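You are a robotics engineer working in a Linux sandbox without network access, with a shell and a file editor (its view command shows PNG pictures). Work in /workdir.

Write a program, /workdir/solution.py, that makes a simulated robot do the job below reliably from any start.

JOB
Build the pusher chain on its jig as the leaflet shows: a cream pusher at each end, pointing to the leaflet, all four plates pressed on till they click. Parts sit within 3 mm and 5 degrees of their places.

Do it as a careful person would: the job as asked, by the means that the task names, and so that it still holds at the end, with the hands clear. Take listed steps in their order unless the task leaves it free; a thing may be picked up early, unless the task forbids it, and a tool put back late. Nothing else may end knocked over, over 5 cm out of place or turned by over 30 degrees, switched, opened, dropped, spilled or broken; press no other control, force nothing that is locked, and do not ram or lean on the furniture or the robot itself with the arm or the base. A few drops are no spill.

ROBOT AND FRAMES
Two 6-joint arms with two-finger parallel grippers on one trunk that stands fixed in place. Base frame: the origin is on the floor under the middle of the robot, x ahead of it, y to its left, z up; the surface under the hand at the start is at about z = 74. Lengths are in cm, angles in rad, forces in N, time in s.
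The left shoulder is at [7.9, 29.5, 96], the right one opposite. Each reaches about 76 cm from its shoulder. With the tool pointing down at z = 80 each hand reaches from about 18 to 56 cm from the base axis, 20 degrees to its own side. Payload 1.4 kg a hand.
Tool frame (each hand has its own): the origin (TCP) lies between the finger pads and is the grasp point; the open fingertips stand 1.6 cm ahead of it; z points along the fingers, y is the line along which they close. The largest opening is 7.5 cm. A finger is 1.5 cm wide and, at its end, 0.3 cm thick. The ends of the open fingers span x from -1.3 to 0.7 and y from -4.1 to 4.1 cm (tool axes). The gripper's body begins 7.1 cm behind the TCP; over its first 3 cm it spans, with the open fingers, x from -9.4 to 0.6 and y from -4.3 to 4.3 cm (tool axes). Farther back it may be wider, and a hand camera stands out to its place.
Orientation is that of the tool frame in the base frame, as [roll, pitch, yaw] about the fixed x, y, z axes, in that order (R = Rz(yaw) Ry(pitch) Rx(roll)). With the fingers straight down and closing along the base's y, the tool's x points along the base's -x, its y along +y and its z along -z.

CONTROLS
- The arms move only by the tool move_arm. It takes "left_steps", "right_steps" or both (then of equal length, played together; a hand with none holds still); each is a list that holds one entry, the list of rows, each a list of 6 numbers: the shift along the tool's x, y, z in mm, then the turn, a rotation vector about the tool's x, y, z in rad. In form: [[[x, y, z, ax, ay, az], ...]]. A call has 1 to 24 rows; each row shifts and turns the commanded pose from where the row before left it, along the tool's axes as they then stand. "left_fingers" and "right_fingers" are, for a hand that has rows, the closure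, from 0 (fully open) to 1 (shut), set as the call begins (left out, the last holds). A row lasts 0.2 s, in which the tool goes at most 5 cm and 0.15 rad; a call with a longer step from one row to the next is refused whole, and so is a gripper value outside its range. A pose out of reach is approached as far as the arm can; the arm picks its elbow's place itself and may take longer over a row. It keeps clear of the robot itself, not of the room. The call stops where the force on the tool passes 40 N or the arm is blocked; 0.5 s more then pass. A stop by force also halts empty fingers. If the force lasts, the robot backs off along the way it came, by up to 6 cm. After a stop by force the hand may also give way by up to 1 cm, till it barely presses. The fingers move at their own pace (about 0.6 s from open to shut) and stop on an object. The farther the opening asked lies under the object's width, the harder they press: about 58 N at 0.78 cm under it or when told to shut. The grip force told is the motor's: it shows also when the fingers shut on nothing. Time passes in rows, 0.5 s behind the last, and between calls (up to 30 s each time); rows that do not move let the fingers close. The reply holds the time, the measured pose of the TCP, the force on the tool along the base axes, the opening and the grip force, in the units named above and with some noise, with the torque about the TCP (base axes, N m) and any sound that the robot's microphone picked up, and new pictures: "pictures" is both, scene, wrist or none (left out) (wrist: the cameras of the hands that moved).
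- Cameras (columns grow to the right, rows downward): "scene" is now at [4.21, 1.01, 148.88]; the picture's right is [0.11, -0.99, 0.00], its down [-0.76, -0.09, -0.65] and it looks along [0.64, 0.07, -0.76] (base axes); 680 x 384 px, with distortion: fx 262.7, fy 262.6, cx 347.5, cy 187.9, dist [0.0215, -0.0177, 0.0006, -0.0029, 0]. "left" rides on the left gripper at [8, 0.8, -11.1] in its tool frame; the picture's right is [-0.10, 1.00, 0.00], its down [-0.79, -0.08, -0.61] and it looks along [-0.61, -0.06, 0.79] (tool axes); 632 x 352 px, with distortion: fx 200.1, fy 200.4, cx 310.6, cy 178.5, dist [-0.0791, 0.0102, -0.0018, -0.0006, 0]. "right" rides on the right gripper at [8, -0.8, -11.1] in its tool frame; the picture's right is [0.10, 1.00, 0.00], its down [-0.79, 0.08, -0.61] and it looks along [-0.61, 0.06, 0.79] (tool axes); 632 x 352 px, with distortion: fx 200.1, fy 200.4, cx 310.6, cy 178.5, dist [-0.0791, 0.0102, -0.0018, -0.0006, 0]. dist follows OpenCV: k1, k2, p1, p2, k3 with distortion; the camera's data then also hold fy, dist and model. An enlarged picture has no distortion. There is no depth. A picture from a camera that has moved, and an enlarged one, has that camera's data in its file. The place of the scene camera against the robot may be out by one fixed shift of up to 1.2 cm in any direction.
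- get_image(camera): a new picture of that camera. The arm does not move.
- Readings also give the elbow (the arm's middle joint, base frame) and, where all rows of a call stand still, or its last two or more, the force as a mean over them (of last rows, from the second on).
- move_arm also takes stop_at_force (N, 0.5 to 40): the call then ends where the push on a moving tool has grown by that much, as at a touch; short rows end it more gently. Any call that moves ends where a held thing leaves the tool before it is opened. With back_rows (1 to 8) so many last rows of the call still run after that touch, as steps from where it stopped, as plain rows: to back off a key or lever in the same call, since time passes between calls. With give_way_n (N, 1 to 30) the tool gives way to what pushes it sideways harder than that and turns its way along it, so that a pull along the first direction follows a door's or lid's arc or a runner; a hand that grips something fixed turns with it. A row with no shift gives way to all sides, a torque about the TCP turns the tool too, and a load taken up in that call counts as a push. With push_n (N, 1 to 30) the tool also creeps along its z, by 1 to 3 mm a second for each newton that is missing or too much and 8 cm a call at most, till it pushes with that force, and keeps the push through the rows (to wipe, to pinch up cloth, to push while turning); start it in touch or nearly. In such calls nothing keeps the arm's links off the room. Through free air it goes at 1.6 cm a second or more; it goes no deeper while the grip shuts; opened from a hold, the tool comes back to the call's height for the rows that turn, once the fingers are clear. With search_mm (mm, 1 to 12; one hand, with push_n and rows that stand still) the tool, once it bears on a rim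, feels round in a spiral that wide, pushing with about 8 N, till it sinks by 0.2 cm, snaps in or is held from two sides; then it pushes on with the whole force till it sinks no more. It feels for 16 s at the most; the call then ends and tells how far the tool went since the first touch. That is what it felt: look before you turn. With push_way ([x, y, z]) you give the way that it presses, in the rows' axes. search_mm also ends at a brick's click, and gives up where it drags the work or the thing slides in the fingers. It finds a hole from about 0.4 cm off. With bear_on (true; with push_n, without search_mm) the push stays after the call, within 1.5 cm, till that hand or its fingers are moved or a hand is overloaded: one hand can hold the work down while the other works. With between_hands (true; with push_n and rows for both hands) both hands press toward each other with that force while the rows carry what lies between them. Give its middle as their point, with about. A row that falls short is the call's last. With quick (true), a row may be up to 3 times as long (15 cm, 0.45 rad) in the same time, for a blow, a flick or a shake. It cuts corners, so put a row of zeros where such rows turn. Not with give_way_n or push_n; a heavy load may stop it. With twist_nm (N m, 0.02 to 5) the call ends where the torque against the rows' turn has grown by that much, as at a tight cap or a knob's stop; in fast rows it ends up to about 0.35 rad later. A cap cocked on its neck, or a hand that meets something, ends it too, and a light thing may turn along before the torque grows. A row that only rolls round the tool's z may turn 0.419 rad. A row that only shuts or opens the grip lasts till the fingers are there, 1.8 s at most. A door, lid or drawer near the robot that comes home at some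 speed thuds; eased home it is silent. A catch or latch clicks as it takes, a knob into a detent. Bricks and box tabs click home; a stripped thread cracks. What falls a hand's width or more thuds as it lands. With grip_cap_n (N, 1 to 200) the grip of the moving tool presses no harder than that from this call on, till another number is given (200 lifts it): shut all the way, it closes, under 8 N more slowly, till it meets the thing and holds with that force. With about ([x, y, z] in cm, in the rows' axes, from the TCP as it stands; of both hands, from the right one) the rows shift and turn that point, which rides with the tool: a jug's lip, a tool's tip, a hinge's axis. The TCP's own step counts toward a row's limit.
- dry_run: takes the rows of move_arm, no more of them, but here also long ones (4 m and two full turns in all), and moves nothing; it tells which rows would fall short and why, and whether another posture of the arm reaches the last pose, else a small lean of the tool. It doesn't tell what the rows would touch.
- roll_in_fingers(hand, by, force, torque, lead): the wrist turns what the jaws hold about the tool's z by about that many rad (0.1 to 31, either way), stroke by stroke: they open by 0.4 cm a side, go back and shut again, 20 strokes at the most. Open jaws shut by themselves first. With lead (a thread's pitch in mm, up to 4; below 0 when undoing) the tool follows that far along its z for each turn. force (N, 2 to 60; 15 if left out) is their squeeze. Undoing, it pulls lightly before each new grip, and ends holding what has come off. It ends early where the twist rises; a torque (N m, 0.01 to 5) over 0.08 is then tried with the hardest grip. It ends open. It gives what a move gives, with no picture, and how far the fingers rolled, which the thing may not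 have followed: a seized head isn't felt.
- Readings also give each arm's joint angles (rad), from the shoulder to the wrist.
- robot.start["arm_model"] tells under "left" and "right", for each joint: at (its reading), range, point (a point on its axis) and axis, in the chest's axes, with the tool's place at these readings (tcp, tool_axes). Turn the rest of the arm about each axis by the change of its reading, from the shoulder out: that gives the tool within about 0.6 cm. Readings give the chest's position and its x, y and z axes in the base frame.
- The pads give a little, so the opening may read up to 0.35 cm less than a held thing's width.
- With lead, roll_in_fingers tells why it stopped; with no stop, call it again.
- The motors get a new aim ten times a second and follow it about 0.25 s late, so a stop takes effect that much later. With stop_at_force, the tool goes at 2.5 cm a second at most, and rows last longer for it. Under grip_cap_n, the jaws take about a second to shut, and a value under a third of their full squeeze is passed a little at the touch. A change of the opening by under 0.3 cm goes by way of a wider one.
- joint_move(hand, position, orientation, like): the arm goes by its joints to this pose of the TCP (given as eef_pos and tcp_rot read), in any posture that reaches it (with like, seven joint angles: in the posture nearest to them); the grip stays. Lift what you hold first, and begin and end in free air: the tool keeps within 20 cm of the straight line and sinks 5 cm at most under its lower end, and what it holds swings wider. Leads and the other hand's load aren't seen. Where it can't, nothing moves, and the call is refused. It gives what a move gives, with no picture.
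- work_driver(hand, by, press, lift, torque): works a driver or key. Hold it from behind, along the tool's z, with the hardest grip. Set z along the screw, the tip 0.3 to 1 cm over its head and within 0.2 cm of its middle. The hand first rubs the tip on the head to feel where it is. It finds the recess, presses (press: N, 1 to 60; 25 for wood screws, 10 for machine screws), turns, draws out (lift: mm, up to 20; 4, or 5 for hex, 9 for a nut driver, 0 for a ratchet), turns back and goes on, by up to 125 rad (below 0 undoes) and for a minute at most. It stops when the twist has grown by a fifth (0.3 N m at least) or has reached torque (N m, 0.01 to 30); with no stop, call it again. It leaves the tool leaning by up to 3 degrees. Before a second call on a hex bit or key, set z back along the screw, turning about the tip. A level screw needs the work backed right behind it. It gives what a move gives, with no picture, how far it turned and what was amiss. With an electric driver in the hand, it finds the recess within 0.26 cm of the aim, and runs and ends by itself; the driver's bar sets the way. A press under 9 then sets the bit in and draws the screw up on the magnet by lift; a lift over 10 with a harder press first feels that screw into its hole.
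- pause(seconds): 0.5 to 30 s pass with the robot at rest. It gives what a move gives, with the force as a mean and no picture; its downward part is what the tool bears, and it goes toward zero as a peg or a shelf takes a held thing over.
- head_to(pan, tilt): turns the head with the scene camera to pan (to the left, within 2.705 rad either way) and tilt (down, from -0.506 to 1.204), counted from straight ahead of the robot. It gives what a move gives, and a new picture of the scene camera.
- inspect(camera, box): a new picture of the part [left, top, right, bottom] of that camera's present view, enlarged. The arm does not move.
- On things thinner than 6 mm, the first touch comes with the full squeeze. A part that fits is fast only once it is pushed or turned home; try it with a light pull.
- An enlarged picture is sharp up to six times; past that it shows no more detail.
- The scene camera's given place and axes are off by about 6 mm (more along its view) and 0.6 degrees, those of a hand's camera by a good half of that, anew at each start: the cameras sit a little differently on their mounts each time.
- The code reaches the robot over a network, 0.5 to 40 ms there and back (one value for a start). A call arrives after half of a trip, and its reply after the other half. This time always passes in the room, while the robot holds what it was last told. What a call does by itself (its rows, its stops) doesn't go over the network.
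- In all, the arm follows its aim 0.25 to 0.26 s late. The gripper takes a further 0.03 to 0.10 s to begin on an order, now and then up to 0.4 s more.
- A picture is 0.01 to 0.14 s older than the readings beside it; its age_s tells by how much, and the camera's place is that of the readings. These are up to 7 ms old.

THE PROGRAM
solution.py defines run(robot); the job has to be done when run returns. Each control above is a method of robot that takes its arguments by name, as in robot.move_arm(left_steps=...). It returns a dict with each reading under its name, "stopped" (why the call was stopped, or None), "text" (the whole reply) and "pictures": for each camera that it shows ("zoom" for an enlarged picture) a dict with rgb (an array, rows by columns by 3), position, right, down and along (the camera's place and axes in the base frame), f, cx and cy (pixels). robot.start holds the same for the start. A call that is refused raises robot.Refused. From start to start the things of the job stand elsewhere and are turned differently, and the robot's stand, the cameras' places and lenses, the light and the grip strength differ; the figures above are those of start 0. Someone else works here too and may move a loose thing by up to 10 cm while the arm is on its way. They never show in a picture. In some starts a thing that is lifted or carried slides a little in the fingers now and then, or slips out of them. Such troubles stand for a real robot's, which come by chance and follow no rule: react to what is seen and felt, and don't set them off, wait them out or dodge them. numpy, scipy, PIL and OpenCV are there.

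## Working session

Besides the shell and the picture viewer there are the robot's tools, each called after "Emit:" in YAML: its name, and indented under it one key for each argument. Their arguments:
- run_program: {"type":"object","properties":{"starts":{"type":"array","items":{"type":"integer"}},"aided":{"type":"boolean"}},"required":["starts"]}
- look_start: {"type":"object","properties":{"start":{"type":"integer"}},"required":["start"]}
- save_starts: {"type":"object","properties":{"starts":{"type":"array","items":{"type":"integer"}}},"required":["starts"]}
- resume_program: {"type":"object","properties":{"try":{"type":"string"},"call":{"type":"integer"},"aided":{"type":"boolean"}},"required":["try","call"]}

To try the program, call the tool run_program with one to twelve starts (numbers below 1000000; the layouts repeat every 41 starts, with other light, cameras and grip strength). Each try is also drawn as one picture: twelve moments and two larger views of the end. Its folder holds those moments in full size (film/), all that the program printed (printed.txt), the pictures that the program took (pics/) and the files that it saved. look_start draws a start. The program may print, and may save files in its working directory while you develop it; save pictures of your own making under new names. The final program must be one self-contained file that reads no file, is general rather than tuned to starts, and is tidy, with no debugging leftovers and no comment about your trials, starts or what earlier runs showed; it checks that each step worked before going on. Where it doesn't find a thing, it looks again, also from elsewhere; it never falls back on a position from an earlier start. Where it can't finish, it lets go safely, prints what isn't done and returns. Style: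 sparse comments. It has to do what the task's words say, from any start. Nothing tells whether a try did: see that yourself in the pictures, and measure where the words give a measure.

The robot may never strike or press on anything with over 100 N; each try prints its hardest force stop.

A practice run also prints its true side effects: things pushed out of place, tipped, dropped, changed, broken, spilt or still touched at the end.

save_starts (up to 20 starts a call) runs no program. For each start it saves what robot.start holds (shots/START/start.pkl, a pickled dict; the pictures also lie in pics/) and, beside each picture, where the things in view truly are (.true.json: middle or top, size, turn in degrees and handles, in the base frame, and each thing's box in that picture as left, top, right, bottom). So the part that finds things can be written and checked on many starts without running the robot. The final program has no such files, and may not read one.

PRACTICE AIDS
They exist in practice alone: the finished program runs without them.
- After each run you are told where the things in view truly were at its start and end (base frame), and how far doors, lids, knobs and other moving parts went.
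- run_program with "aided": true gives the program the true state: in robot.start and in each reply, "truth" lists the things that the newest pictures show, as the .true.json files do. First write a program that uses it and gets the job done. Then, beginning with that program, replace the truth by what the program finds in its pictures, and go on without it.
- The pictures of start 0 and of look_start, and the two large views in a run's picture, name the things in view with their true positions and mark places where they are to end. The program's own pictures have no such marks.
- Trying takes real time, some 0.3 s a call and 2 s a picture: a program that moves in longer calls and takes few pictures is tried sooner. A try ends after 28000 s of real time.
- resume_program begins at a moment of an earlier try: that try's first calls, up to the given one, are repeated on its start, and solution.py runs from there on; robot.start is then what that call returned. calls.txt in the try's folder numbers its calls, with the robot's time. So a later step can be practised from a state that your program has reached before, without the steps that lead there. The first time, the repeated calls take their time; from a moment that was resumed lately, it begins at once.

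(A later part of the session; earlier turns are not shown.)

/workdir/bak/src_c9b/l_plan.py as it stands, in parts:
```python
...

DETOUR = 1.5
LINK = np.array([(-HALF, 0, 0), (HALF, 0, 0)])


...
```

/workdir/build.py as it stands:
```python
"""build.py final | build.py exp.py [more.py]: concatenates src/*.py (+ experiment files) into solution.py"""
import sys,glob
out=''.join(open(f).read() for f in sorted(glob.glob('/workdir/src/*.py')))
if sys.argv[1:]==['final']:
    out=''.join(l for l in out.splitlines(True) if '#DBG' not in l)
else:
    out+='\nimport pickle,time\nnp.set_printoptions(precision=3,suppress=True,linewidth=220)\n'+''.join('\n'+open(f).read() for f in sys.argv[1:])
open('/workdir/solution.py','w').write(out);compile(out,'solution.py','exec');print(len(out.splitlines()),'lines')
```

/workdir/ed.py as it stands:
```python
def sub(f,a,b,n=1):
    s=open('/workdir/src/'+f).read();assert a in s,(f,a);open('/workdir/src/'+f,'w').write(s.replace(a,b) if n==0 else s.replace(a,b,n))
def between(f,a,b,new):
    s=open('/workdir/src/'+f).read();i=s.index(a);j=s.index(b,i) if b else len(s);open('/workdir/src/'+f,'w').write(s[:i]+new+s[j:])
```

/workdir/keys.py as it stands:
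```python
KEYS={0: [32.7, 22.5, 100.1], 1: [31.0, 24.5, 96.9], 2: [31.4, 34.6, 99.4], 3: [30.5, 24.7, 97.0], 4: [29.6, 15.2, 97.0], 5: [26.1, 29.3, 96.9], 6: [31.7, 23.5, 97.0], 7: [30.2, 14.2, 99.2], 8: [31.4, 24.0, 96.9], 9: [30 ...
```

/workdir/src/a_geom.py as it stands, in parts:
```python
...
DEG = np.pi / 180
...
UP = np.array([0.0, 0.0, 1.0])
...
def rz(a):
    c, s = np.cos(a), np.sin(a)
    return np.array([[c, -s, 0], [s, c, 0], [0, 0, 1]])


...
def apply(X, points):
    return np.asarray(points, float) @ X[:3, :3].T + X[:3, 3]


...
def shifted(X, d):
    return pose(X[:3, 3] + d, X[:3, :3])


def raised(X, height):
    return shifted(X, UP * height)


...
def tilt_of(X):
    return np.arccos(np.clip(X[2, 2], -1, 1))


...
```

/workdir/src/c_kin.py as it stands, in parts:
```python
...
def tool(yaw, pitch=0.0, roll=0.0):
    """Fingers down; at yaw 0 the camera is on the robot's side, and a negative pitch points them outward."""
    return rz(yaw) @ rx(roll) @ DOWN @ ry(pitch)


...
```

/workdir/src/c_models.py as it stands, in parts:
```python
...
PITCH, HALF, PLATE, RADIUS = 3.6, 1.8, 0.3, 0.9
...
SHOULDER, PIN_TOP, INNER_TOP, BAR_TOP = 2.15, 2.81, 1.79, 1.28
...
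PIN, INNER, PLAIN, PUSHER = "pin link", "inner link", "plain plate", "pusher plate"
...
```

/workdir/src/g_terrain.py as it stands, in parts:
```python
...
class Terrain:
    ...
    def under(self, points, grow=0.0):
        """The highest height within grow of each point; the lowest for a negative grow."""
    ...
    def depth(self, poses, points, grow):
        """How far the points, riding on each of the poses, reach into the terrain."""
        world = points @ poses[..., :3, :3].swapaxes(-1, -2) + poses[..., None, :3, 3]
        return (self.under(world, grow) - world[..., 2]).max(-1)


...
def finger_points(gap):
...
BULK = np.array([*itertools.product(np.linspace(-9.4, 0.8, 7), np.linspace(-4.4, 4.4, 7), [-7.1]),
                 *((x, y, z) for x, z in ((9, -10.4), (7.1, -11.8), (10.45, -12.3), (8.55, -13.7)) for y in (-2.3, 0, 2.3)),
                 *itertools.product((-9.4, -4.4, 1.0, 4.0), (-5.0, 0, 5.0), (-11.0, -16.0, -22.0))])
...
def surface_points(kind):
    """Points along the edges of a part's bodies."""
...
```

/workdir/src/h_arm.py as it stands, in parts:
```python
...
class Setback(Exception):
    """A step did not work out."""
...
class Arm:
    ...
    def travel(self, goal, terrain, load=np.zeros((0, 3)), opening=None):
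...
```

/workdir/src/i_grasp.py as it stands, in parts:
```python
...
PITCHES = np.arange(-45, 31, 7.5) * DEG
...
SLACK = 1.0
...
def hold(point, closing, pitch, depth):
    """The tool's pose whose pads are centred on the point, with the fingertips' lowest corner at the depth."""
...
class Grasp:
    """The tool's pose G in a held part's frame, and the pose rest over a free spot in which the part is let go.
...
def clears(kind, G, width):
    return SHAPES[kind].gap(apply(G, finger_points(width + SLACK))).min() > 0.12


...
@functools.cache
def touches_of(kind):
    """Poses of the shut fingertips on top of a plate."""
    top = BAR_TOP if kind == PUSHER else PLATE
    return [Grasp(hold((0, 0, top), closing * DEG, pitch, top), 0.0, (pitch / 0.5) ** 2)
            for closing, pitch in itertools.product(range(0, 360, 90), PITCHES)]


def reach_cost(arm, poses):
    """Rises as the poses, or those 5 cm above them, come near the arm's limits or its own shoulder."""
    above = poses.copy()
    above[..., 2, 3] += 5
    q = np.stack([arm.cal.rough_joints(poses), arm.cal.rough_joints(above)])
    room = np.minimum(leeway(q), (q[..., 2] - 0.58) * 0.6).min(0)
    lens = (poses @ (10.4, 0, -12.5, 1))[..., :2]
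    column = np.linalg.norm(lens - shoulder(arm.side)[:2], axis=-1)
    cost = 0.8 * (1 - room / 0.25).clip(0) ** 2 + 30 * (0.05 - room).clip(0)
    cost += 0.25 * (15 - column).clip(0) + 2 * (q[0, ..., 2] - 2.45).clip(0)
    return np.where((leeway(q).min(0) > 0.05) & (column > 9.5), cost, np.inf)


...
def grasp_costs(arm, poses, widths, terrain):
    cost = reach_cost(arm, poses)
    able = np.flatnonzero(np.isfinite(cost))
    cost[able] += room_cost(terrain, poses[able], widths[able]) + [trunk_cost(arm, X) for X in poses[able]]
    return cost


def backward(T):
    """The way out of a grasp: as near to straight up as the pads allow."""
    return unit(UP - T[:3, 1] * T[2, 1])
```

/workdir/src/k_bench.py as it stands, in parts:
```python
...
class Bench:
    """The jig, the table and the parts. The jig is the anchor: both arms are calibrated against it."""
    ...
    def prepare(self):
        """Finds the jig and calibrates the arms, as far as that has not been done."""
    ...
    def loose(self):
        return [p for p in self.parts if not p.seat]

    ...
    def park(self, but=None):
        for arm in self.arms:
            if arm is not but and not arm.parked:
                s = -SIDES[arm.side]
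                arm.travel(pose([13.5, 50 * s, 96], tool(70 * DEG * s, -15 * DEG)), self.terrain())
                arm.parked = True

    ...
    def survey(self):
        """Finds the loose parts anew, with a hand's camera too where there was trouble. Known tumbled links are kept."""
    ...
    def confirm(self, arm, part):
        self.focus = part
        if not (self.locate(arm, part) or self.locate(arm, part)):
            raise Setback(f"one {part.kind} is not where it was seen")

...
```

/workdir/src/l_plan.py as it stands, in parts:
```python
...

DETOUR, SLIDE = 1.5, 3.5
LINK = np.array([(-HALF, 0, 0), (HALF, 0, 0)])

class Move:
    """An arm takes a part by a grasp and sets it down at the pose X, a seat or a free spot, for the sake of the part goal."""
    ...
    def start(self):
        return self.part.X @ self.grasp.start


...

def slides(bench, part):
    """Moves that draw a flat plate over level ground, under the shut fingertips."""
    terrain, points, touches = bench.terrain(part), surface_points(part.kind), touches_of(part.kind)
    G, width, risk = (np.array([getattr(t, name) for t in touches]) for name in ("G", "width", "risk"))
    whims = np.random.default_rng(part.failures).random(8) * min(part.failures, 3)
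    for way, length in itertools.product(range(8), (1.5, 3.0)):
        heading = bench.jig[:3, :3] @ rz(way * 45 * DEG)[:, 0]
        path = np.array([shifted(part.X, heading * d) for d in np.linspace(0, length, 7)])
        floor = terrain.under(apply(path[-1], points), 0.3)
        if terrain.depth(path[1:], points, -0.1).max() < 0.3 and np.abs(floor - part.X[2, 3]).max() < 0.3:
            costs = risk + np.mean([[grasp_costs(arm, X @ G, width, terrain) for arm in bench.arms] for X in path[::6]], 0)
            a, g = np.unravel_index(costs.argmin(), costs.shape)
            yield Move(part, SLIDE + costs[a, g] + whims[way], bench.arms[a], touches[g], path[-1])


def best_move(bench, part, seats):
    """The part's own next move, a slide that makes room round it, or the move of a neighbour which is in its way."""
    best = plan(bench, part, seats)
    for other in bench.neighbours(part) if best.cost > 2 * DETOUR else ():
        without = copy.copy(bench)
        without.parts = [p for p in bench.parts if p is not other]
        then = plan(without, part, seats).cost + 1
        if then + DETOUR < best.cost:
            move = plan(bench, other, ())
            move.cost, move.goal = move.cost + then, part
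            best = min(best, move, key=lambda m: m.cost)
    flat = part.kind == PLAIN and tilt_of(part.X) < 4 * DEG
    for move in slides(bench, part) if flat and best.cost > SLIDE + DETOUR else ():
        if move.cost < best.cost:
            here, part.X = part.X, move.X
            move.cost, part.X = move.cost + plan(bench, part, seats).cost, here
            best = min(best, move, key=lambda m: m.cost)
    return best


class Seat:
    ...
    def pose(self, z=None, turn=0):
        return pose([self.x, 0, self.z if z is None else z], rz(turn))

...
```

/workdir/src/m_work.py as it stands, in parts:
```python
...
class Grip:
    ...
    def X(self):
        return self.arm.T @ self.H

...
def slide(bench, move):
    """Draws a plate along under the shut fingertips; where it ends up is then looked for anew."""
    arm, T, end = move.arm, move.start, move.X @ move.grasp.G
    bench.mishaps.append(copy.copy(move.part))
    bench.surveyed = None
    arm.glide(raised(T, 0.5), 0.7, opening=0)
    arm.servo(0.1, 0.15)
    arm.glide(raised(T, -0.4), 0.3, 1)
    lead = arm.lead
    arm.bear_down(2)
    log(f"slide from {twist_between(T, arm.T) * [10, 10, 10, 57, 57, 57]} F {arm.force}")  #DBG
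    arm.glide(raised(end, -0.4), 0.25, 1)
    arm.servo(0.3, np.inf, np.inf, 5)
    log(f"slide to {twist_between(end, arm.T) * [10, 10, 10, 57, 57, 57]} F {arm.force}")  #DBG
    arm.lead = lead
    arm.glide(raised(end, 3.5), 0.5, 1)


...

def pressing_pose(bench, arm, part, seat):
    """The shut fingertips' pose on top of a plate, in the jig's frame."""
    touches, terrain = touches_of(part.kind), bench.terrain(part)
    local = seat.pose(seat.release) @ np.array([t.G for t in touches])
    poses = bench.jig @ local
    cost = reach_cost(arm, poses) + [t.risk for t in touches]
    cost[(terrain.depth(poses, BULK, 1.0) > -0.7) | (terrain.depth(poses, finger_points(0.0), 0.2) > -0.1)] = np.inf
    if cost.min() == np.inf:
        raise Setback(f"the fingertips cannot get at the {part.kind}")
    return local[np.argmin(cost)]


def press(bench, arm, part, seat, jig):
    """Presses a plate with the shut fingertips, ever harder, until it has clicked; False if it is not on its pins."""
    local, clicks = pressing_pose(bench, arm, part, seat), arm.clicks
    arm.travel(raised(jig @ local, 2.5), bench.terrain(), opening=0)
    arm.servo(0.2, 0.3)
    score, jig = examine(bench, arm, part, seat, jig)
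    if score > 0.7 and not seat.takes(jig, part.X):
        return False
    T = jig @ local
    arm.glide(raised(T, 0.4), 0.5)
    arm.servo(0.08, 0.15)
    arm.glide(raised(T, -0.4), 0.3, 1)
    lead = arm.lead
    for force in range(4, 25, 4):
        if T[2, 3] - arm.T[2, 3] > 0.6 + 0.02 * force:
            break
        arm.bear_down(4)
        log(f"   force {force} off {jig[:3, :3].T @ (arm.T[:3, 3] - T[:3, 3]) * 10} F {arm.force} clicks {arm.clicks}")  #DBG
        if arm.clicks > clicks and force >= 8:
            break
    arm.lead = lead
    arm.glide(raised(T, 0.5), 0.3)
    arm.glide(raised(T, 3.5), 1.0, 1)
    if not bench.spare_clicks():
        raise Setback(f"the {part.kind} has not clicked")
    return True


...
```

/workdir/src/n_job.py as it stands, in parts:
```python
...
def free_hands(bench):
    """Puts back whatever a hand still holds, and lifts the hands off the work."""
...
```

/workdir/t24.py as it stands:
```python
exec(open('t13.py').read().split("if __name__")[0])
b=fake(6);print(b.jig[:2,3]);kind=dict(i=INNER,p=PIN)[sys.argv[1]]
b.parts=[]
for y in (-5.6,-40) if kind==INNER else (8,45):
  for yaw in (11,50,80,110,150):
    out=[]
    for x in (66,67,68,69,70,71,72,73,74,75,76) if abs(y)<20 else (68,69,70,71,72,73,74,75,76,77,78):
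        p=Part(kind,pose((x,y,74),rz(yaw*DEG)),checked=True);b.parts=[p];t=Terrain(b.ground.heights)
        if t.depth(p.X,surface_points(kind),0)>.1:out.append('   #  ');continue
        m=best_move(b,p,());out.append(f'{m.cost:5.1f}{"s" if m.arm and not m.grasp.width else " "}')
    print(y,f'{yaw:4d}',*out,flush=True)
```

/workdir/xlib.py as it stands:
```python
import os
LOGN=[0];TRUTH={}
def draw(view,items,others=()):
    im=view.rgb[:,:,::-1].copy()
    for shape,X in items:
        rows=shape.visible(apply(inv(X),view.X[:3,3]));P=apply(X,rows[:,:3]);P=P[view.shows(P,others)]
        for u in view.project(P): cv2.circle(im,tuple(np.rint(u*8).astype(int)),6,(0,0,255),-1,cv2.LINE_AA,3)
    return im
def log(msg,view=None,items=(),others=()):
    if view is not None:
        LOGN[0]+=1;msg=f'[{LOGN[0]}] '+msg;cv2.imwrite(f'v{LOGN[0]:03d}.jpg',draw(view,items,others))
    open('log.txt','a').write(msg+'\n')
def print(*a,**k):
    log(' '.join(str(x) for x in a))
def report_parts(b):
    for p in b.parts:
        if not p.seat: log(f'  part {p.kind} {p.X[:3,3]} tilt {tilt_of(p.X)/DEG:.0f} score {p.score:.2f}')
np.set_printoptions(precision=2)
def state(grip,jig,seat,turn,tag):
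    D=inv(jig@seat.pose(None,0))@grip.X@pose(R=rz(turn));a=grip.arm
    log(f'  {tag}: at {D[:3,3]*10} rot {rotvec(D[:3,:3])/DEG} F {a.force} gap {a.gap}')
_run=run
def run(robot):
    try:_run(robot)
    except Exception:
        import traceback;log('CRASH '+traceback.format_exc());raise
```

```bash
cd /workdir && cat > /tmp/e.py <<'E'
from ed import *
between('i_grasp.py','''def touches_of(kind):''','def reach_cost(','''def touches_of(kind):
    """Poses of the shut fingertips on top of a part. Leaning sideways, they reach farther than any grasp."""
    top, found = {INNER: INNER_TOP, PUSHER: BAR_TOP}.get(kind, PLATE), []
    leans = [(pitch, 0) for pitch in (15, 0, -15, -30, -45)] + [(0, roll) for roll in (-55, -45, -30, 30, 45, 55)]
    for yaw, (pitch, roll) in itertools.product(range(0, 360, 30), leans):
        R = tool(yaw * DEG, pitch * DEG, roll * DEG)
        tips = finger_points(0.0) @ R.T
        G = pose(UP * top - tips[tips[:, 2] < tips[:, 2].min() + 0.01].mean(0), R)
        if clears(kind, raised(G, 0.3), -SLACK):
            found.append(Grasp(G, 0.0, (pitch ** 2 + roll ** 2) / 45 ** 2))
    return found


''')
between('m_work.py','def pressing_pose(','def press(','''def pressing_pose(bench, arm, part, seat):
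    """The shut fingertips' pose on top of a plate, in the jig's frame."""
    top, terrain = BAR_TOP if part.kind == PUSHER else PLATE, bench.terrain(part)
    ways = list(itertools.product(np.arange(4) * 90 * DEG, PITCHES))
    local = seat.pose(seat.release) @ np.array([hold((0, 0, top), closing, pitch, top) for closing, pitch in ways])
    poses = bench.jig @ local
    cost = reach_cost(arm, poses) + [(pitch / 0.5) ** 2 for _, pitch in ways]
    cost[(terrain.depth(poses, BULK, 1.0) > -0.7) | (terrain.depth(poses, finger_points(0.0), 0.2) > -0.1)] = np.inf
    if cost.min() == np.inf:
        raise Setback(f"the fingertips cannot get at the {part.kind}")
    return local[np.argmin(cost)]


''')
between('l_plan.py','def slides(','def best_move(','''def slides(bench, part):
    """Moves that draw a part over level ground under the shut fingertips, which bear behind its middle lest it tip."""
    terrain, points, touches = bench.terrain(part), surface_points(part.kind), touches_of(part.kind)
    G, width, risk = (np.array([getattr(t, name) for t in touches]) for name in ("G", "width", "risk"))
    whims = np.random.default_rng(part.failures).random(8) * min(part.failures, 3)
    for way, length in itertools.product(range(8), (1.5, 3.0, 6.0)):
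        heading = bench.jig[:3, :3] @ rz(way * 45 * DEG)[:, 0]
        path = np.array([shifted(part.X, heading * d) for d in np.linspace(0, length, 7)])
        end, rear = apply(path[-1], points), pose(-0.4 * heading @ part.X[:3, :3] * (part.kind == INNER))
        level = np.abs(terrain.under(end, 0.3) - part.X[2, 3]).max() < 0.3 and bench.table.under(end, -1.0).all()
        if level and terrain.depth(path[1:], points, -0.1).max() < 0.3:
            costs = np.max([[grasp_costs(arm, X @ rear @ G, width, terrain) for arm in bench.arms] for X in path[::3]], 0)
            a, g = np.unravel_index(np.argmin(costs + risk), costs.shape)
            cost = SLIDE[part.kind] + costs[a, g] + risk[g] + 0.1 * length + whims[way]
            yield Move(part, cost, bench.arms[a], Grasp(rear @ G[g], 0.0, risk[g]), path[-1])


''')
sub('l_plan.py','DETOUR, SLIDE = 1.5, 3.5\n','DETOUR = 1.5\nSLIDE = {PLAIN: 3.3, PIN: 4.5, INNER: 4.0, PUSHER: 4.5}\n')
sub('l_plan.py','''    flat = part.kind == PLAIN and tilt_of(part.X) < 4 * DEG
    for move in slides(bench, part) if flat and best.cost > SLIDE + DETOUR else ():
        if move.cost < best.cost:
''','''    for move in slides(bench, part) if tilt_of(part.X) < 4 * DEG and best.cost > SLIDE[part.kind] + 2 else ():
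        if move.cost + 1 < best.cost:
''')
sub('l_plan.py','''"""The part's own next move, a slide that makes room round it, or the move of a neighbour which is in its way."""''','''"""The part's own next move, a slide to where it is easier to grasp, or the move of a neighbour which is in its way."""''')
sub('m_work.py','"""Draws a plate along under','"""Draws a part along under')
E
PYTHONPATH=. python /tmp/e.py && sed -i 's/t=Terrain(b.ground.heights)/t=Terrain(b.ground.heights);b.arms[0].cal.values[16]=b.arms[1].cal.values[16]=-2/; s/for x in (66,67,68,69,70,71,72,73,74,75,76) if abs(y)<20 else (68,69,70,71,72,73,74,75,76,77,78)/for x in (66,67,68,69,70,71,72) if abs(y)<20 else (68,70,72,74,76,78)/' t24.py && time (python t24.py i > /tmp/a0.txt & python t24.py p > /tmp/a1.txt; wait); cat /tmp/a0.txt /tmp/a1.txt
```

```text
[56.618  1.326]
-5.6   11   6.1   10.1s   8.7   11.1s  11.3s   inf    inf 
-5.6   50  12.6    9.9   12.9s  14.0s  16.7s   inf    inf 
-5.6   80  13.8s  13.2s  18.8s   inf    inf    inf    inf 
-5.6  110  15.5s  10.5s  10.9s  11.6s   inf    inf    inf 
-5.6  150  12.5   14.2s  14.8s  15.4s  16.8s   inf    inf 
-40   11   4.4    5.3    9.5s  10.5s  11.7s   inf 
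-40   50   6.5    9.5s  10.4s  12.6s  17.6s   inf 
-40   80   4.7    5.7    9.7s  10.8s  12.7s   inf 
-40  110   5.3    9.5s  10.4s  11.4s  19.2s   inf 
-40  150   4.4    5.4    9.7s  10.5s  11.9s   inf 
[56.618  1.326]
8   11   inf    inf    4.8    7.9    inf    inf    inf 
8   50   4.9    4.8    7.8    inf    inf    inf    inf 
8   80   3.8    4.8    8.9    inf    inf    inf    inf 
8  110   7.2    4.6    5.2    inf    inf    inf    inf 
8  150   inf    inf    4.7    6.7    inf    inf    inf 
45   11   4.3    4.5    inf    inf    inf    inf 
45   50   4.3    4.6    inf    inf    inf    inf 
45   80   4.4    7.3    9.4s  11.3s  15.9s   inf 
45  110   3.3    8.9s   9.3s  10.2s   inf    inf 
45  150   4.3    4.7   11.2s   inf    inf    inf 
real	3m15.984s
user	3m52.525s
sys	0m21.504s
```

```bash
cd /workdir && cat > e14.py <<'E'
_run3=run
def slides_test(robot):
    global touches_of
    bench=Bench(robot);bench.prepare();rng=np.random.default_rng(1);_t=touches_of
    touches_of=lambda k:[t for t in _t(k) if abs(t.G[2,1])>.6]
    def truth(kind,X):
        r=robot.get_image(camera='scene');t=min((t for t in r.get('truth',[]) if t['name']==kind),key=lambda t:np.linalg.norm(t['centre']-X[:3,3]));return f"{t['centre']} yaw {t.get('yaw')} tilt {t.get('tilt')}"
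    for k in range(8):
        try:
            free_hands(bench);bench.survey();kind=(INNER,INNER,PIN,INNER)[k%4]
            parts=sorted([p for p in bench.loose() if p.kind==kind and tilt_of(p.X)<8*DEG],key=lambda p:-p.X[0,3])
            part=parts[k//4];moves=[m for m in slides(bench,part) if m.cost<9 and m.X[0,3]<part.X[0,3]+.5]
            if not moves: log('no slides');continue
            m=moves[rng.integers(len(moves))];log('TRUTH before '+truth(kind,part.X))
            bench.park(but=m.arm);m.arm.travel(shifted(m.start,backward(m.start)*4.5),bench.terrain(),opening=1.0);d=m.X[:3,3]-part.X[:3,3]
            bench.confirm(m.arm,part);m.X=shifted(part.X,d)
            log(f'== SLIDE {kind} {m.arm.side} {part.X[:3,3]} by {d} in part {d@part.X[:3,:3]} tool z {m.start[:3,2]} cost {m.cost:.1f}')
            slide(bench,m);bench.park();log('TRUTH after '+truth(kind,m.X))
        except Setback as e: log(f'Setback {e}')
    free_hands(bench);bench.park()
def run(robot):
    if 'truth' in robot.start and any(np.abs(np.subtract(KEYS[s],robot.start['left_eef_pos'])).sum()<.2 for s in (6,18,2)):
        try:slides_test(robot)
        except Exception:
            import traceback;log('CRASH '+traceback.format_exc())
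    else:_run3(robot)
E
python build.py xlib.py keys.py e14.py
```

```text
2179 lines
```

Emit:
run_program:
  starts: [6,18,2,129,170,123,124,127,128,130,131,133]
  aided: true

```text
start 6: the program ran to its end; ended at 503 s after 275 calls; force stops 0; side effects: none; picture: runs/026_start6/film.png
truly, at the start (base frame, cm): pin link middle [37.7, 40.8, 75.4], turned 11.0 degrees; inner link middle [37.0, -0.4, 74.9], turned 67.0 degrees; pin link middle [55.6, 36.1, 75.4], turned -145.0 degrees; inner link middle [68.4, -5.6, 74.9], turned -169.0 degrees; pin link middle [41.8, 23.3, 75.4], turned -111.0 degrees; inner link middle [46.2, -38.4, 74.9], turned 162.0 degrees; pin link middle [54.1, 24.6, 75.4], turned 13.0 degrees; inner link middle [67.5, -43.3, 74.9], turned 176.0 degrees; pusher plate middle [56.3, 4.3, 76.1], turned 154.0 degrees; plain plate middle [47.4, 8.3, 74.8], turned -8.0 degrees; plain plate middle [50.8, -18.0, 74.8], turned -174.0 degrees; pusher plate middle [50.4, -12.3, 74.8], turned -176.0 degrees
truly, at the end (base frame, cm): pin link middle [37.7, 40.8, 75.4], turned 11.0 degrees; inner link middle [37.0, -0.4, 74.9], turned 67.0 degrees; pin link middle [55.6, 36.1, 75.4], turned -144.0 degrees; inner link middle [68.4, -5.6, 74.9], turned -168.0 degrees; pin link middle [41.8, 23.3, 75.4], turned -111.0 degrees; inner link middle [46.2, -38.4, 74.9], turned 162.0 degrees; pin link middle [53.1, 24.1, 75.4], turned 23.0 degrees; inner link middle [66.7, -45.2, 74.9], turned 122.0 degrees; pusher plate middle [56.3, 4.3, 76.1], turned 154.0 degrees; plain plate middle [47.4, 8.3, 74.8], turned -8.0 degrees; plain plate middle [50.8, -18.0, 74.8], turned -174.0 degrees; pusher plate middle [50.4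, -12.3, 74.8], turned -176.0 degrees

start 18: the program ran to its end; ended at 505 s after 280 calls; force stops 0; side effects: none; picture: runs/026_start18/film.png
truly, at the start (base frame, cm): pin link middle [35.0, 25.5, 75.4], turned -172.0 degrees; inner link middle [68.2, -47.8, 74.9], turned -153.0 degrees; pin link middle [45.9, 16.9, 75.4], turned -160.0 degrees; inner link middle [43.0, -35.3, 74.9], turned -19.0 degrees; pin link middle [54.2, 32.7, 75.4], turned 148.0 degrees; inner link middle [34.7, -47.8, 74.9], turned -142.0 degrees; pin link middle [36.3, 14.1, 75.4], turned 69.0 degrees; inner link middle [56.9, -31.4, 74.9], turned 179.0 degrees; pusher plate middle [49.7, -1.5, 75.9], turned -99.0 degrees; plain plate middle [54.0, 5.8, 75.6], turned -170.0 degrees; plain plate middle [51.7, -16.7, 75.7], turned 135.0 degrees; pusher plate middle [49.5, -13.5, 75.9], turned -103.0 degrees
truly, at the end (base frame, cm): pin link middle [35.0, 25.5, 75.4], turned -172.0 degrees; inner link middle [67.8, -46.9, 74.9], turned -147.0 degrees; pin link middle [44.5, 16.6, 75.4], turned -159.0 degrees; inner link middle [42.5, -40.4, 74.9], turned -30.0 degrees; pin link middle [54.3, 32.7, 75.4], turned 148.0 degrees; inner link middle [34.7, -47.8, 74.9], turned -142.0 degrees; pin link middle [36.3, 14.1, 75.4], turned 69.0 degrees; inner link middle [55.2, -30.3, 74.9], turned -179.0 degrees; pusher plate middle [49.7, -1.5, 75.9], turned -99.0 degrees; plain plate middle [54.0, 5.8, 75.6], turned -170.0 degrees; plain plate middle [51.7, -16.7, 75.7], turned 135.0 degrees; pusher plate middle [49.5, -13.5, 75.9], turned -103.0 degrees

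start 2: the program ran to its end; ended at 470 s after 241 calls; force stops 0; side effects: none; picture: runs/026_start2/film.png
truly, at the start (base frame, cm): pin link middle [35.6, 33.9, 75.4], turned -106.0 degrees; inner link middle [52.1, -34.2, 74.9], turned 73.0 degrees; pin link middle [54.9, 35.8, 75.4], turned 143.0 degrees; inner link middle [41.1, -23.9, 74.9], turned -124.0 degrees; pin link middle [65.7, 11.1, 75.4], turned 177.0 degrees; inner link middle [41.3, -35.4, 74.9], turned -178.0 degrees; pin link middle [42.4, 47.5, 75.4], turned 48.0 degrees; inner link middle [52.5, -18.2, 74.9], turned 1.0 degrees; pusher plate middle [30.7, 5.8, 74.8], turned 33.0 degrees; plain plate middle [39.4, 22.3, 74.2], turned 0.0 degrees; plain plate middle [52.7, -4.8, 75.6], turned 37.0 degrees; pusher plate middle [35.8, -4.8, 76.3], turned -32.0 degrees
truly, at the end (base frame, cm): pin link middle [35.6, 33.9, 75.4], turned -106.0 degrees; inner link middle [52.1, -34.2, 74.9], turned 73.0 degrees; pin link middle [54.9, 35.8, 75.4], turned 143.0 degrees; inner link middle [41.1, -23.9, 74.9], turned -124.0 degrees; pin link middle [65.7, 11.1, 75.4], turned 177.0 degrees; inner link middle [41.3, -35.4, 74.9], turned -178.0 degrees; pin link middle [42.4, 47.5, 75.4], turned 48.0 degrees; inner link middle [48.5, -21.8, 74.9], turned -104.0 degrees; pusher plate middle [30.7, 5.8, 74.8], turned 33.0 degrees; plain plate middle [39.4, 22.3, 74.2], turned 0.0 degrees; plain plate middle [52.7, -4.8, 75.6], turned 37.0 degrees; pusher plate middle [35.8, -4.8, 76.3], turned -32.0 degrees

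start 129: the program ran to its end; ended at 1489 s after 1124 calls; force stops 0; side effects: none; picture: runs/026_start129/film.png
truly, at the start (base frame, cm): pin link middle [37.7, 40.8, 75.4], turned 11.0 degrees; inner link middle [37.0, -0.4, 74.9], turned 67.0 degrees; pin link middle [55.6, 36.1, 75.4], turned -145.0 degrees; inner link middle [68.4, -5.6, 74.9], turned -169.0 degrees; pin link middle [41.8, 23.3, 75.4], turned -111.0 degrees; inner link middle [46.2, -38.3, 74.9], turned 162.0 degrees; pin link middle [54.1, 24.6, 75.4], turned 13.0 degrees; inner link middle [67.6, -43.2, 74.9], turned 176.0 degrees; pusher plate middle [56.3, 4.3, 76.1], turned 154.0 degrees; plain plate middle [47.4, 8.3, 74.8], turned -8.0 degrees; plain plate middle [50.8, -18.0, 74.8], turned -174.0 degrees; pusher plate middle [50.4, -12.3, 74.8], turned -176.0 degrees
truly, at the end (base frame, cm): pin link middle [57.5, -1.8, 76.6], turned -90.0 degrees; inner link middle [57.5, 9.0, 76.4], turned -89.0 degrees; pin link middle [57.6, -8.9, 76.6], turned -90.0 degrees; inner link middle [57.5, 1.8, 76.4], turned 90.0 degrees; pin link middle [57.5, 12.6, 76.6], turned -90.0 degrees; inner link middle [57.5, -12.5, 76.4], turned -90.0 degrees; pin link middle [57.5, 5.4, 76.6], turned 90.0 degrees; inner link middle [57.5, -5.4, 76.4], turned 90.0 degrees; pusher plate middle [60.3, 12.6, 78.0], turned -90.0 degrees; plain plate middle [57.5, 5.4, 77.5], turned -90.0 degrees; plain plate middle [57.5, -1.8, 77.5], turned 90.0 degrees; pusher plate middle [60.4, -8.9, 78.0], turned -90.0 degrees

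start 170: the program ran to its end; ended at 1266 s after 925 calls; force stops 0; side effects: none; picture: runs/026_start170/film.png
truly, at the start (base frame, cm): pin link middle [37.7, 40.8, 75.4], turned 11.0 degrees; inner link middle [37.0, -0.4, 74.9], turned 67.0 degrees; pin link middle [55.6, 36.1, 75.4], turned -145.0 degrees; inner link middle [68.4, -5.6, 74.9], turned -169.0 degrees; pin link middle [41.8, 23.3, 75.4], turned -111.0 degrees; inner link middle [46.2, -38.4, 74.9], turned 162.0 degrees; pin link middle [54.1, 24.6, 75.4], turned 13.0 degrees; inner link middle [67.5, -43.3, 74.9], turned 176.0 degrees; pusher plate middle [56.3, 4.3, 76.1], turned 154.0 degrees; plain plate middle [47.4, 8.3, 74.8], turned -8.0 degrees; plain plate middle [50.8, -18.0, 74.8], turned -174.0 degrees; pusher plate middle [50.4, -12.3, 74.8], turned -176.0 degrees
truly, at the end (base frame, cm): pin link middle [57.5, -1.8, 76.6], turned -90.0 degrees; inner link middle [57.5, 8.9, 76.4], turned -91.0 degrees; pin link middle [57.5, -9.0, 76.6], turned -90.0 degrees; inner link middle [57.5, -12.6, 76.4], turned 89.0 degrees; pin link middle [57.5, 12.5, 76.6], turned -90.0 degrees; inner link middle [57.5, -5.4, 76.4], turned 90.0 degrees; pin link middle [57.5, 5.3, 76.6], turned 91.0 degrees; inner link middle [57.5, 1.7, 76.4], turned 90.0 degrees; pusher plate middle [60.4, 12.5, 78.0], turned -90.0 degrees; plain plate middle [57.5, 5.3, 77.5], turned 91.0 degrees; plain plate middle [57.5, -1.8, 77.5], turned 90.0 degrees; pusher plate middle [60.4, -9.0, 78.0], turned -90.0 degrees

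start 123: the program ran to its end; ended at 1015 s after 787 calls; force stops 0; side effects: none; picture: runs/026_start123/film.png
truly, at the start (base frame, cm): pin link middle [31.7, 25.1, 75.4], turned 135.0 degrees; inner link middle [47.7, -40.1, 74.9], turned 69.0 degrees; pin link middle [46.0, 16.8, 75.4], turned 84.0 degrees; inner link middle [44.2, -21.2, 74.9], turned -47.0 degrees; pin link middle [38.1, 37.5, 75.4], turned -14.0 degrees; inner link middle [54.1, -23.8, 74.9], turned 153.0 degrees; pin link middle [62.4, 34.4, 75.4], turned -69.0 degrees; inner link middle [32.9, -39.9, 74.9], turned -83.0 degrees; pusher plate middle [39.3, 4.0, 76.3], turned -90.0 degrees; plain plate middle [32.1, 6.8, 74.2], turned 69.0 degrees; plain plate middle [45.8, -10.8, 75.1], turned 177.0 degrees; pusher plate middle [37.5, -8.5, 76.2], turned 21.0 degrees
truly, at the end (base frame, cm): pin link middle [52.5, 12.5, 76.6], turned 90.0 degrees; inner link middle [52.5, -12.6, 76.4], turned -89.0 degrees; pin link middle [52.5, 5.3, 76.6], turned 91.0 degrees; inner link middle [52.5, 1.8, 76.4], turned -90.0 degrees; pin link middle [52.5, -1.8, 76.6], turned -90.0 degrees; inner link middle [52.5, 8.9, 76.4], turned 90.0 degrees; pin link middle [52.5, -9.0, 76.6], turned -90.0 degrees; inner link middle [52.5, -5.4, 76.4], turned -90.0 degrees; pusher plate middle [55.3, 12.5, 78.0], turned -91.0 degrees; plain plate middle [52.5, 5.3, 77.5], turned -89.0 degrees; plain plate middle [52.5, -1.8, 77.5], turned 90.0 degrees; pusher plate middle [55.3, -9.0, 78.0], turned -90.0 degrees

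start 124: the program ran to its end; ended at 1029 s after 754 calls; force stops 0; side effects: none; picture: runs/026_start124/film.png
truly, at the start (base frame, cm): pin link middle [30.5, 27.5, 75.4], turned -104.0 degrees; inner link middle [51.0, -34.7, 74.9], turned -44.0 degrees; pin link middle [55.3, 29.2, 75.4], turned 170.0 degrees; inner link middle [45.4, -25.3, 74.9], turned 156.0 degrees; pin link middle [34.3, 43.1, 75.4], turned 80.0 degrees; inner link middle [47.7, -19.2, 74.9], turned 28.0 degrees; pin link middle [46.4, 42.9, 75.4], turned 45.0 degrees; inner link middle [39.1, -13.6, 74.9], turned -66.0 degrees; pusher plate middle [31.5, 8.9, 75.3], turned 91.0 degrees; plain plate middle [29.4, 14.2, 75.3], turned 178.0 degrees; plain plate middle [31.1, -18.1, 74.2], turned 75.0 degrees; pusher plate middle [33.6, 0.1, 76.1], turned 18.0 degrees
truly, at the end (base frame, cm): pin link middle [47.5, 17.5, 76.6], turned -91.0 degrees; inner link middle [47.5, -0.4, 76.4], turned 90.0 degrees; pin link middle [47.5, -4.0, 76.6], turned 90.0 degrees; inner link middle [47.5, -7.5, 76.4], turned -90.0 degrees; pin link middle [47.5, 10.3, 76.6], turned 90.0 degrees; inner link middle [47.5, 6.7, 76.4], turned 90.0 degrees; pin link middle [47.5, 3.2, 76.6], turned 90.0 degrees; inner link middle [47.5, 13.9, 76.4], turned -91.0 degrees; pusher plate middle [50.4, 17.5, 78.0], turned -91.0 degrees; plain plate middle [47.5, 3.2, 77.5], turned -90.0 degrees; plain plate middle [47.5, 10.3, 77.5], turned 90.0 degrees; pusher plate middle [50.3, -3.9, 78.0], turned -90.0 degrees

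start 127: the program ran to its end; ended at 1039 s after 760 calls; force stops 0; side effects: none; picture: runs/026_start127/film.png
truly, at the start (base frame, cm): pin link middle [48.3, 23.0, 75.4], turned -57.0 degrees; inner link middle [42.8, -29.4, 74.9], turned 149.0 degrees; pin link middle [27.7, 30.2, 75.4], turned -40.0 degrees; inner link middle [26.2, -14.0, 74.9], turned 5.0 degrees; pin link middle [41.0, 29.6, 75.4], turned -179.0 degrees; inner link middle [46.8, -44.2, 74.9], turned -147.0 degrees; pin link middle [36.0, 14.3, 75.4], turned -146.0 degrees; inner link middle [49.6, -35.6, 74.9], turned 81.0 degrees; pusher plate middle [34.9, -0.5, 75.6], turned -166.0 degrees; plain plate middle [25.3, 12.2, 74.2], turned -99.0 degrees; plain plate middle [34.4, -17.0, 75.3], turned 141.0 degrees; pusher plate middle [27.5, -12.5, 76.1], turned -172.0 degrees; leaflet middle [73.8, -14.2, 87.3], turned -100.0 degrees
truly, at the end (base frame, cm): pin link middle [47.5, 0.4, 76.6], turned -90.0 degrees; inner link middle [47.5, -10.4, 76.4], turned -90.0 degrees; pin link middle [47.5, -14.0, 76.6], turned -90.0 degrees; inner link middle [47.5, 3.9, 76.4], turned 89.0 degrees; pin link middle [47.5, -6.8, 76.6], turned 89.0 degrees; inner link middle [47.5, -3.2, 76.4], turned -89.0 degrees; pin link middle [47.5, 7.5, 76.6], turned -89.0 degrees; inner link middle [47.5, -17.6, 76.4], turned -90.0 degrees; pusher plate middle [50.4, 7.5, 78.0], turned -90.0 degrees; plain plate middle [47.5, 0.4, 77.5], turned -90.0 degrees; plain plate middle [47.5, -6.8, 77.5], turned 89.0 degrees; pusher plate middle [50.3, -14.0, 78.0], turned -89.0 degrees

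start 128: the program ran to its end; ended at 1163 s after 854 calls; force stops 0; side effects: none; picture: runs/026_start128/film.png
truly, at the start (base frame, cm): pin link middle [26.2, 23.9, 75.4], turned 94.0 degrees; inner link middle [34.7, -34.4, 74.9], turned -43.0 degrees; pin link middle [22.1, 21.2, 75.4], turned -87.0 degrees; inner link middle [31.7, -18.7, 74.9], turned 12.0 degrees; pin link middle [32.8, 41.1, 75.4], turned -84.0 degrees; inner link middle [23.9, -39.1, 74.9], turned 108.0 degrees; pin link middle [38.1, 48.8, 75.4], turned 166.0 degrees; inner link middle [29.0, -26.3, 74.9], turned 49.0 degrees; pusher plate middle [42.5, 5.6, 76.1], turned -71.0 degrees; plain plate middle [43.9, 18.6, 75.6], turned -138.0 degrees; plain plate middle [44.3, -10.3, 75.6], turned 98.0 degrees; pusher plate middle [32.2, -2.2, 75.3], turned -75.0 degrees
truly, at the end (base frame, cm): pin link middle [42.5, 3.2, 76.6], turned 89.0 degrees; inner link middle [42.5, -7.5, 76.4], turned 90.0 degrees; pin link middle [42.5, -4.0, 76.6], turned 90.0 degrees; inner link middle [42.5, -0.4, 76.4], turned 90.0 degrees; pin link middle [42.5, 17.6, 76.6], turned -90.0 degrees; inner link middle [42.5, 13.9, 76.4], turned -91.0 degrees; pin link middle [42.5, 10.3, 76.6], turned 90.0 degrees; inner link middle [42.5, 6.8, 76.4], turned 90.0 degrees; pusher plate middle [45.4, 17.5, 78.0], turned -91.0 degrees; plain plate middle [42.5, 10.3, 77.5], turned 90.0 degrees; plain plate middle [42.5, 3.2, 77.5], turned -91.0 degrees; pusher plate middle [45.3, -3.9, 78.0], turned -90.0 degrees

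start 130: the program ran to its end; ended at 1194 s after 859 calls; force stops 0; side effects: none; picture: runs/026_start130/film.png
truly, at the start (base frame, cm): pin link middle [30.1, 22.5, 75.4], turned -16.0 degrees; inner link middle [40.3, -27.6, 74.9], turned 132.0 degrees; pin link middle [32.2, 43.6, 75.4], turned 159.0 degrees; inner link middle [28.8, -29.1, 74.9], turned 164.0 degrees; pin link middle [39.3, 29.4, 75.4], turned -163.0 degrees; inner link middle [47.4, -37.6, 74.9], turned 127.0 degrees; pin link middle [24.6, 16.5, 75.4], turned 87.0 degrees; inner link middle [35.2, -20.5, 74.9], turned -70.0 degrees; pusher plate middle [33.4, 2.1, 75.3], turned 110.0 degrees; plain plate middle [43.1, 3.7, 75.6], turned 117.0 degrees; plain plate middle [26.1, -18.6, 75.8], turned 58.0 degrees; pusher plate middle [41.1, -11.4, 76.1], turned -147.0 degrees; leaflet middle [62.1, -3.0, 87.3], turned -94.0 degrees
truly, at the end (base frame, cm): pin link middle [42.5, 7.5, 76.6], turned 89.0 degrees; inner link middle [42.5, -3.2, 76.4], turned -90.0 degrees; pin link middle [42.5, -6.8, 76.6], turned 90.0 degrees; inner link middle [42.5, 4.0, 76.4], turned -90.0 degrees; pin link middle [42.5, 0.4, 76.6], turned -89.0 degrees; inner link middle [42.5, -17.6, 76.4], turned -90.0 degrees; pin link middle [42.5, -14.0, 76.6], turned -90.0 degrees; inner link middle [42.5, -10.4, 76.4], turned -90.0 degrees; pusher plate middle [45.3, 7.5, 78.0], turned -91.0 degrees; plain plate middle [42.5, 0.4, 77.5], turned -89.0 degrees; plain plate middle [42.5, -6.8, 77.5], turned 90.0 degrees; pusher plate middle [45.3, -14.0, 78.0], turned -90.0 degrees

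start 131: the program ran to its end; ended at 1272 s after 906 calls; force stops 0; side effects: none; picture: runs/026_start131/film.png
truly, at the start (base frame, cm): pin link middle [60.1, 41.3, 75.4], turned 95.0 degrees; inner link middle [44.8, -13.3, 74.9], turned 24.0 degrees; pin link middle [45.2, 24.7, 75.4], turned -160.0 degrees; inner link middle [38.8, -34.0, 74.9], turned -100.0 degrees; pin link middle [48.6, 35.8, 75.4], turned 56.0 degrees; inner link middle [33.8, -20.4, 74.9], turned 44.0 degrees; pin link middle [43.8, 43.0, 75.4], turned 1.0 degrees; inner link middle [55.6, -15.4, 74.9], turned 34.0 degrees; pusher plate middle [31.6, 4.9, 74.7], turned -27.0 degrees; plain plate middle [31.7, 18.9, 74.2], turned 69.0 degrees; plain plate middle [31.8, -13.7, 74.2], turned 101.0 degrees; pusher plate middle [31.9, -5.6, 75.4], turned 102.0 degrees
truly, at the end (base frame, cm): pin link middle [52.5, -4.0, 76.6], turned 90.0 degrees; inner link middle [52.5, 6.8, 76.4], turned 90.0 degrees; pin link middle [52.5, 17.5, 76.6], turned -90.0 degrees; inner link middle [52.5, 13.9, 76.4], turned -89.0 degrees; pin link middle [52.5, 3.2, 76.6], turned 90.0 degrees; inner link middle [52.5, -7.6, 76.4], turned -90.0 degrees; pin link middle [52.5, 10.3, 76.6], turned -91.0 degrees; inner link middle [52.5, -0.4, 76.4], turned 90.0 degrees; pusher plate middle [55.3, -4.0, 78.0], turned -90.0 degrees; plain plate middle [52.5, 3.2, 77.5], turned 90.0 degrees; plain plate middle [52.5, 10.3, 77.5], turned 89.0 degrees; pusher plate middle [55.3, 17.5, 78.0], turned -90.0 degrees

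start 133: the program ran to its end; ended at 1710 s after 1116 calls; force stops 0; side effects: none; picture: runs/026_start133/film.png
truly, at the start (base frame, cm): pin link middle [45.5, 31.1, 75.4], turned 25.0 degrees; inner link middle [46.2, -28.6, 74.9], turned 74.0 degrees; pin link middle [34.8, 23.3, 75.4], turned 52.0 degrees; inner link middle [38.2, -19.1, 74.9], turned -111.0 degrees; pin link middle [50.7, 38.6, 75.4], turned -80.0 degrees; inner link middle [45.4, -35.8, 74.9], turned 42.0 degrees; pin link middle [43.1, 38.1, 75.4], turned -45.0 degrees; inner link middle [55.6, -27.9, 74.9], turned -67.0 degrees; pusher plate middle [40.1, 11.2, 75.7], turned 118.0 degrees; plain plate middle [47.8, 12.7, 74.8], turned -90.0 degrees; plain plate middle [44.5, -8.9, 74.6], turned 170.0 degrees; pusher plate middle [35.2, -3.4, 75.5], turned 73.0 degrees
truly, at the end (base frame, cm): pin link middle [52.5, 10.4, 76.6], turned 90.0 degrees; inner link middle [52.4, 13.9, 76.4], turned -90.0 degrees; pin link middle [52.5, 17.5, 76.6], turned 90.0 degrees; inner link middle [52.5, -0.4, 76.4], turned 90.0 degrees; pin link middle [52.5, 3.2, 76.6], turned -90.0 degrees; inner link middle [52.5, -7.6, 76.4], turned -90.0 degrees; pin link middle [52.5, -4.0, 76.6], turned -90.0 degrees; inner link middle [52.4, 6.8, 76.4], turned -90.0 degrees; pusher plate middle [40.1, 11.2, 75.7], turned 118.0 degrees; plain plate middle [52.5, 3.2, 77.5], turned -90.0 degrees; plain plate middle [52.5, 10.4, 77.5], turned 90.0 degrees; pusher plate middle [55.3, -4.0, 78.0], turned -90.0 degrees
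```

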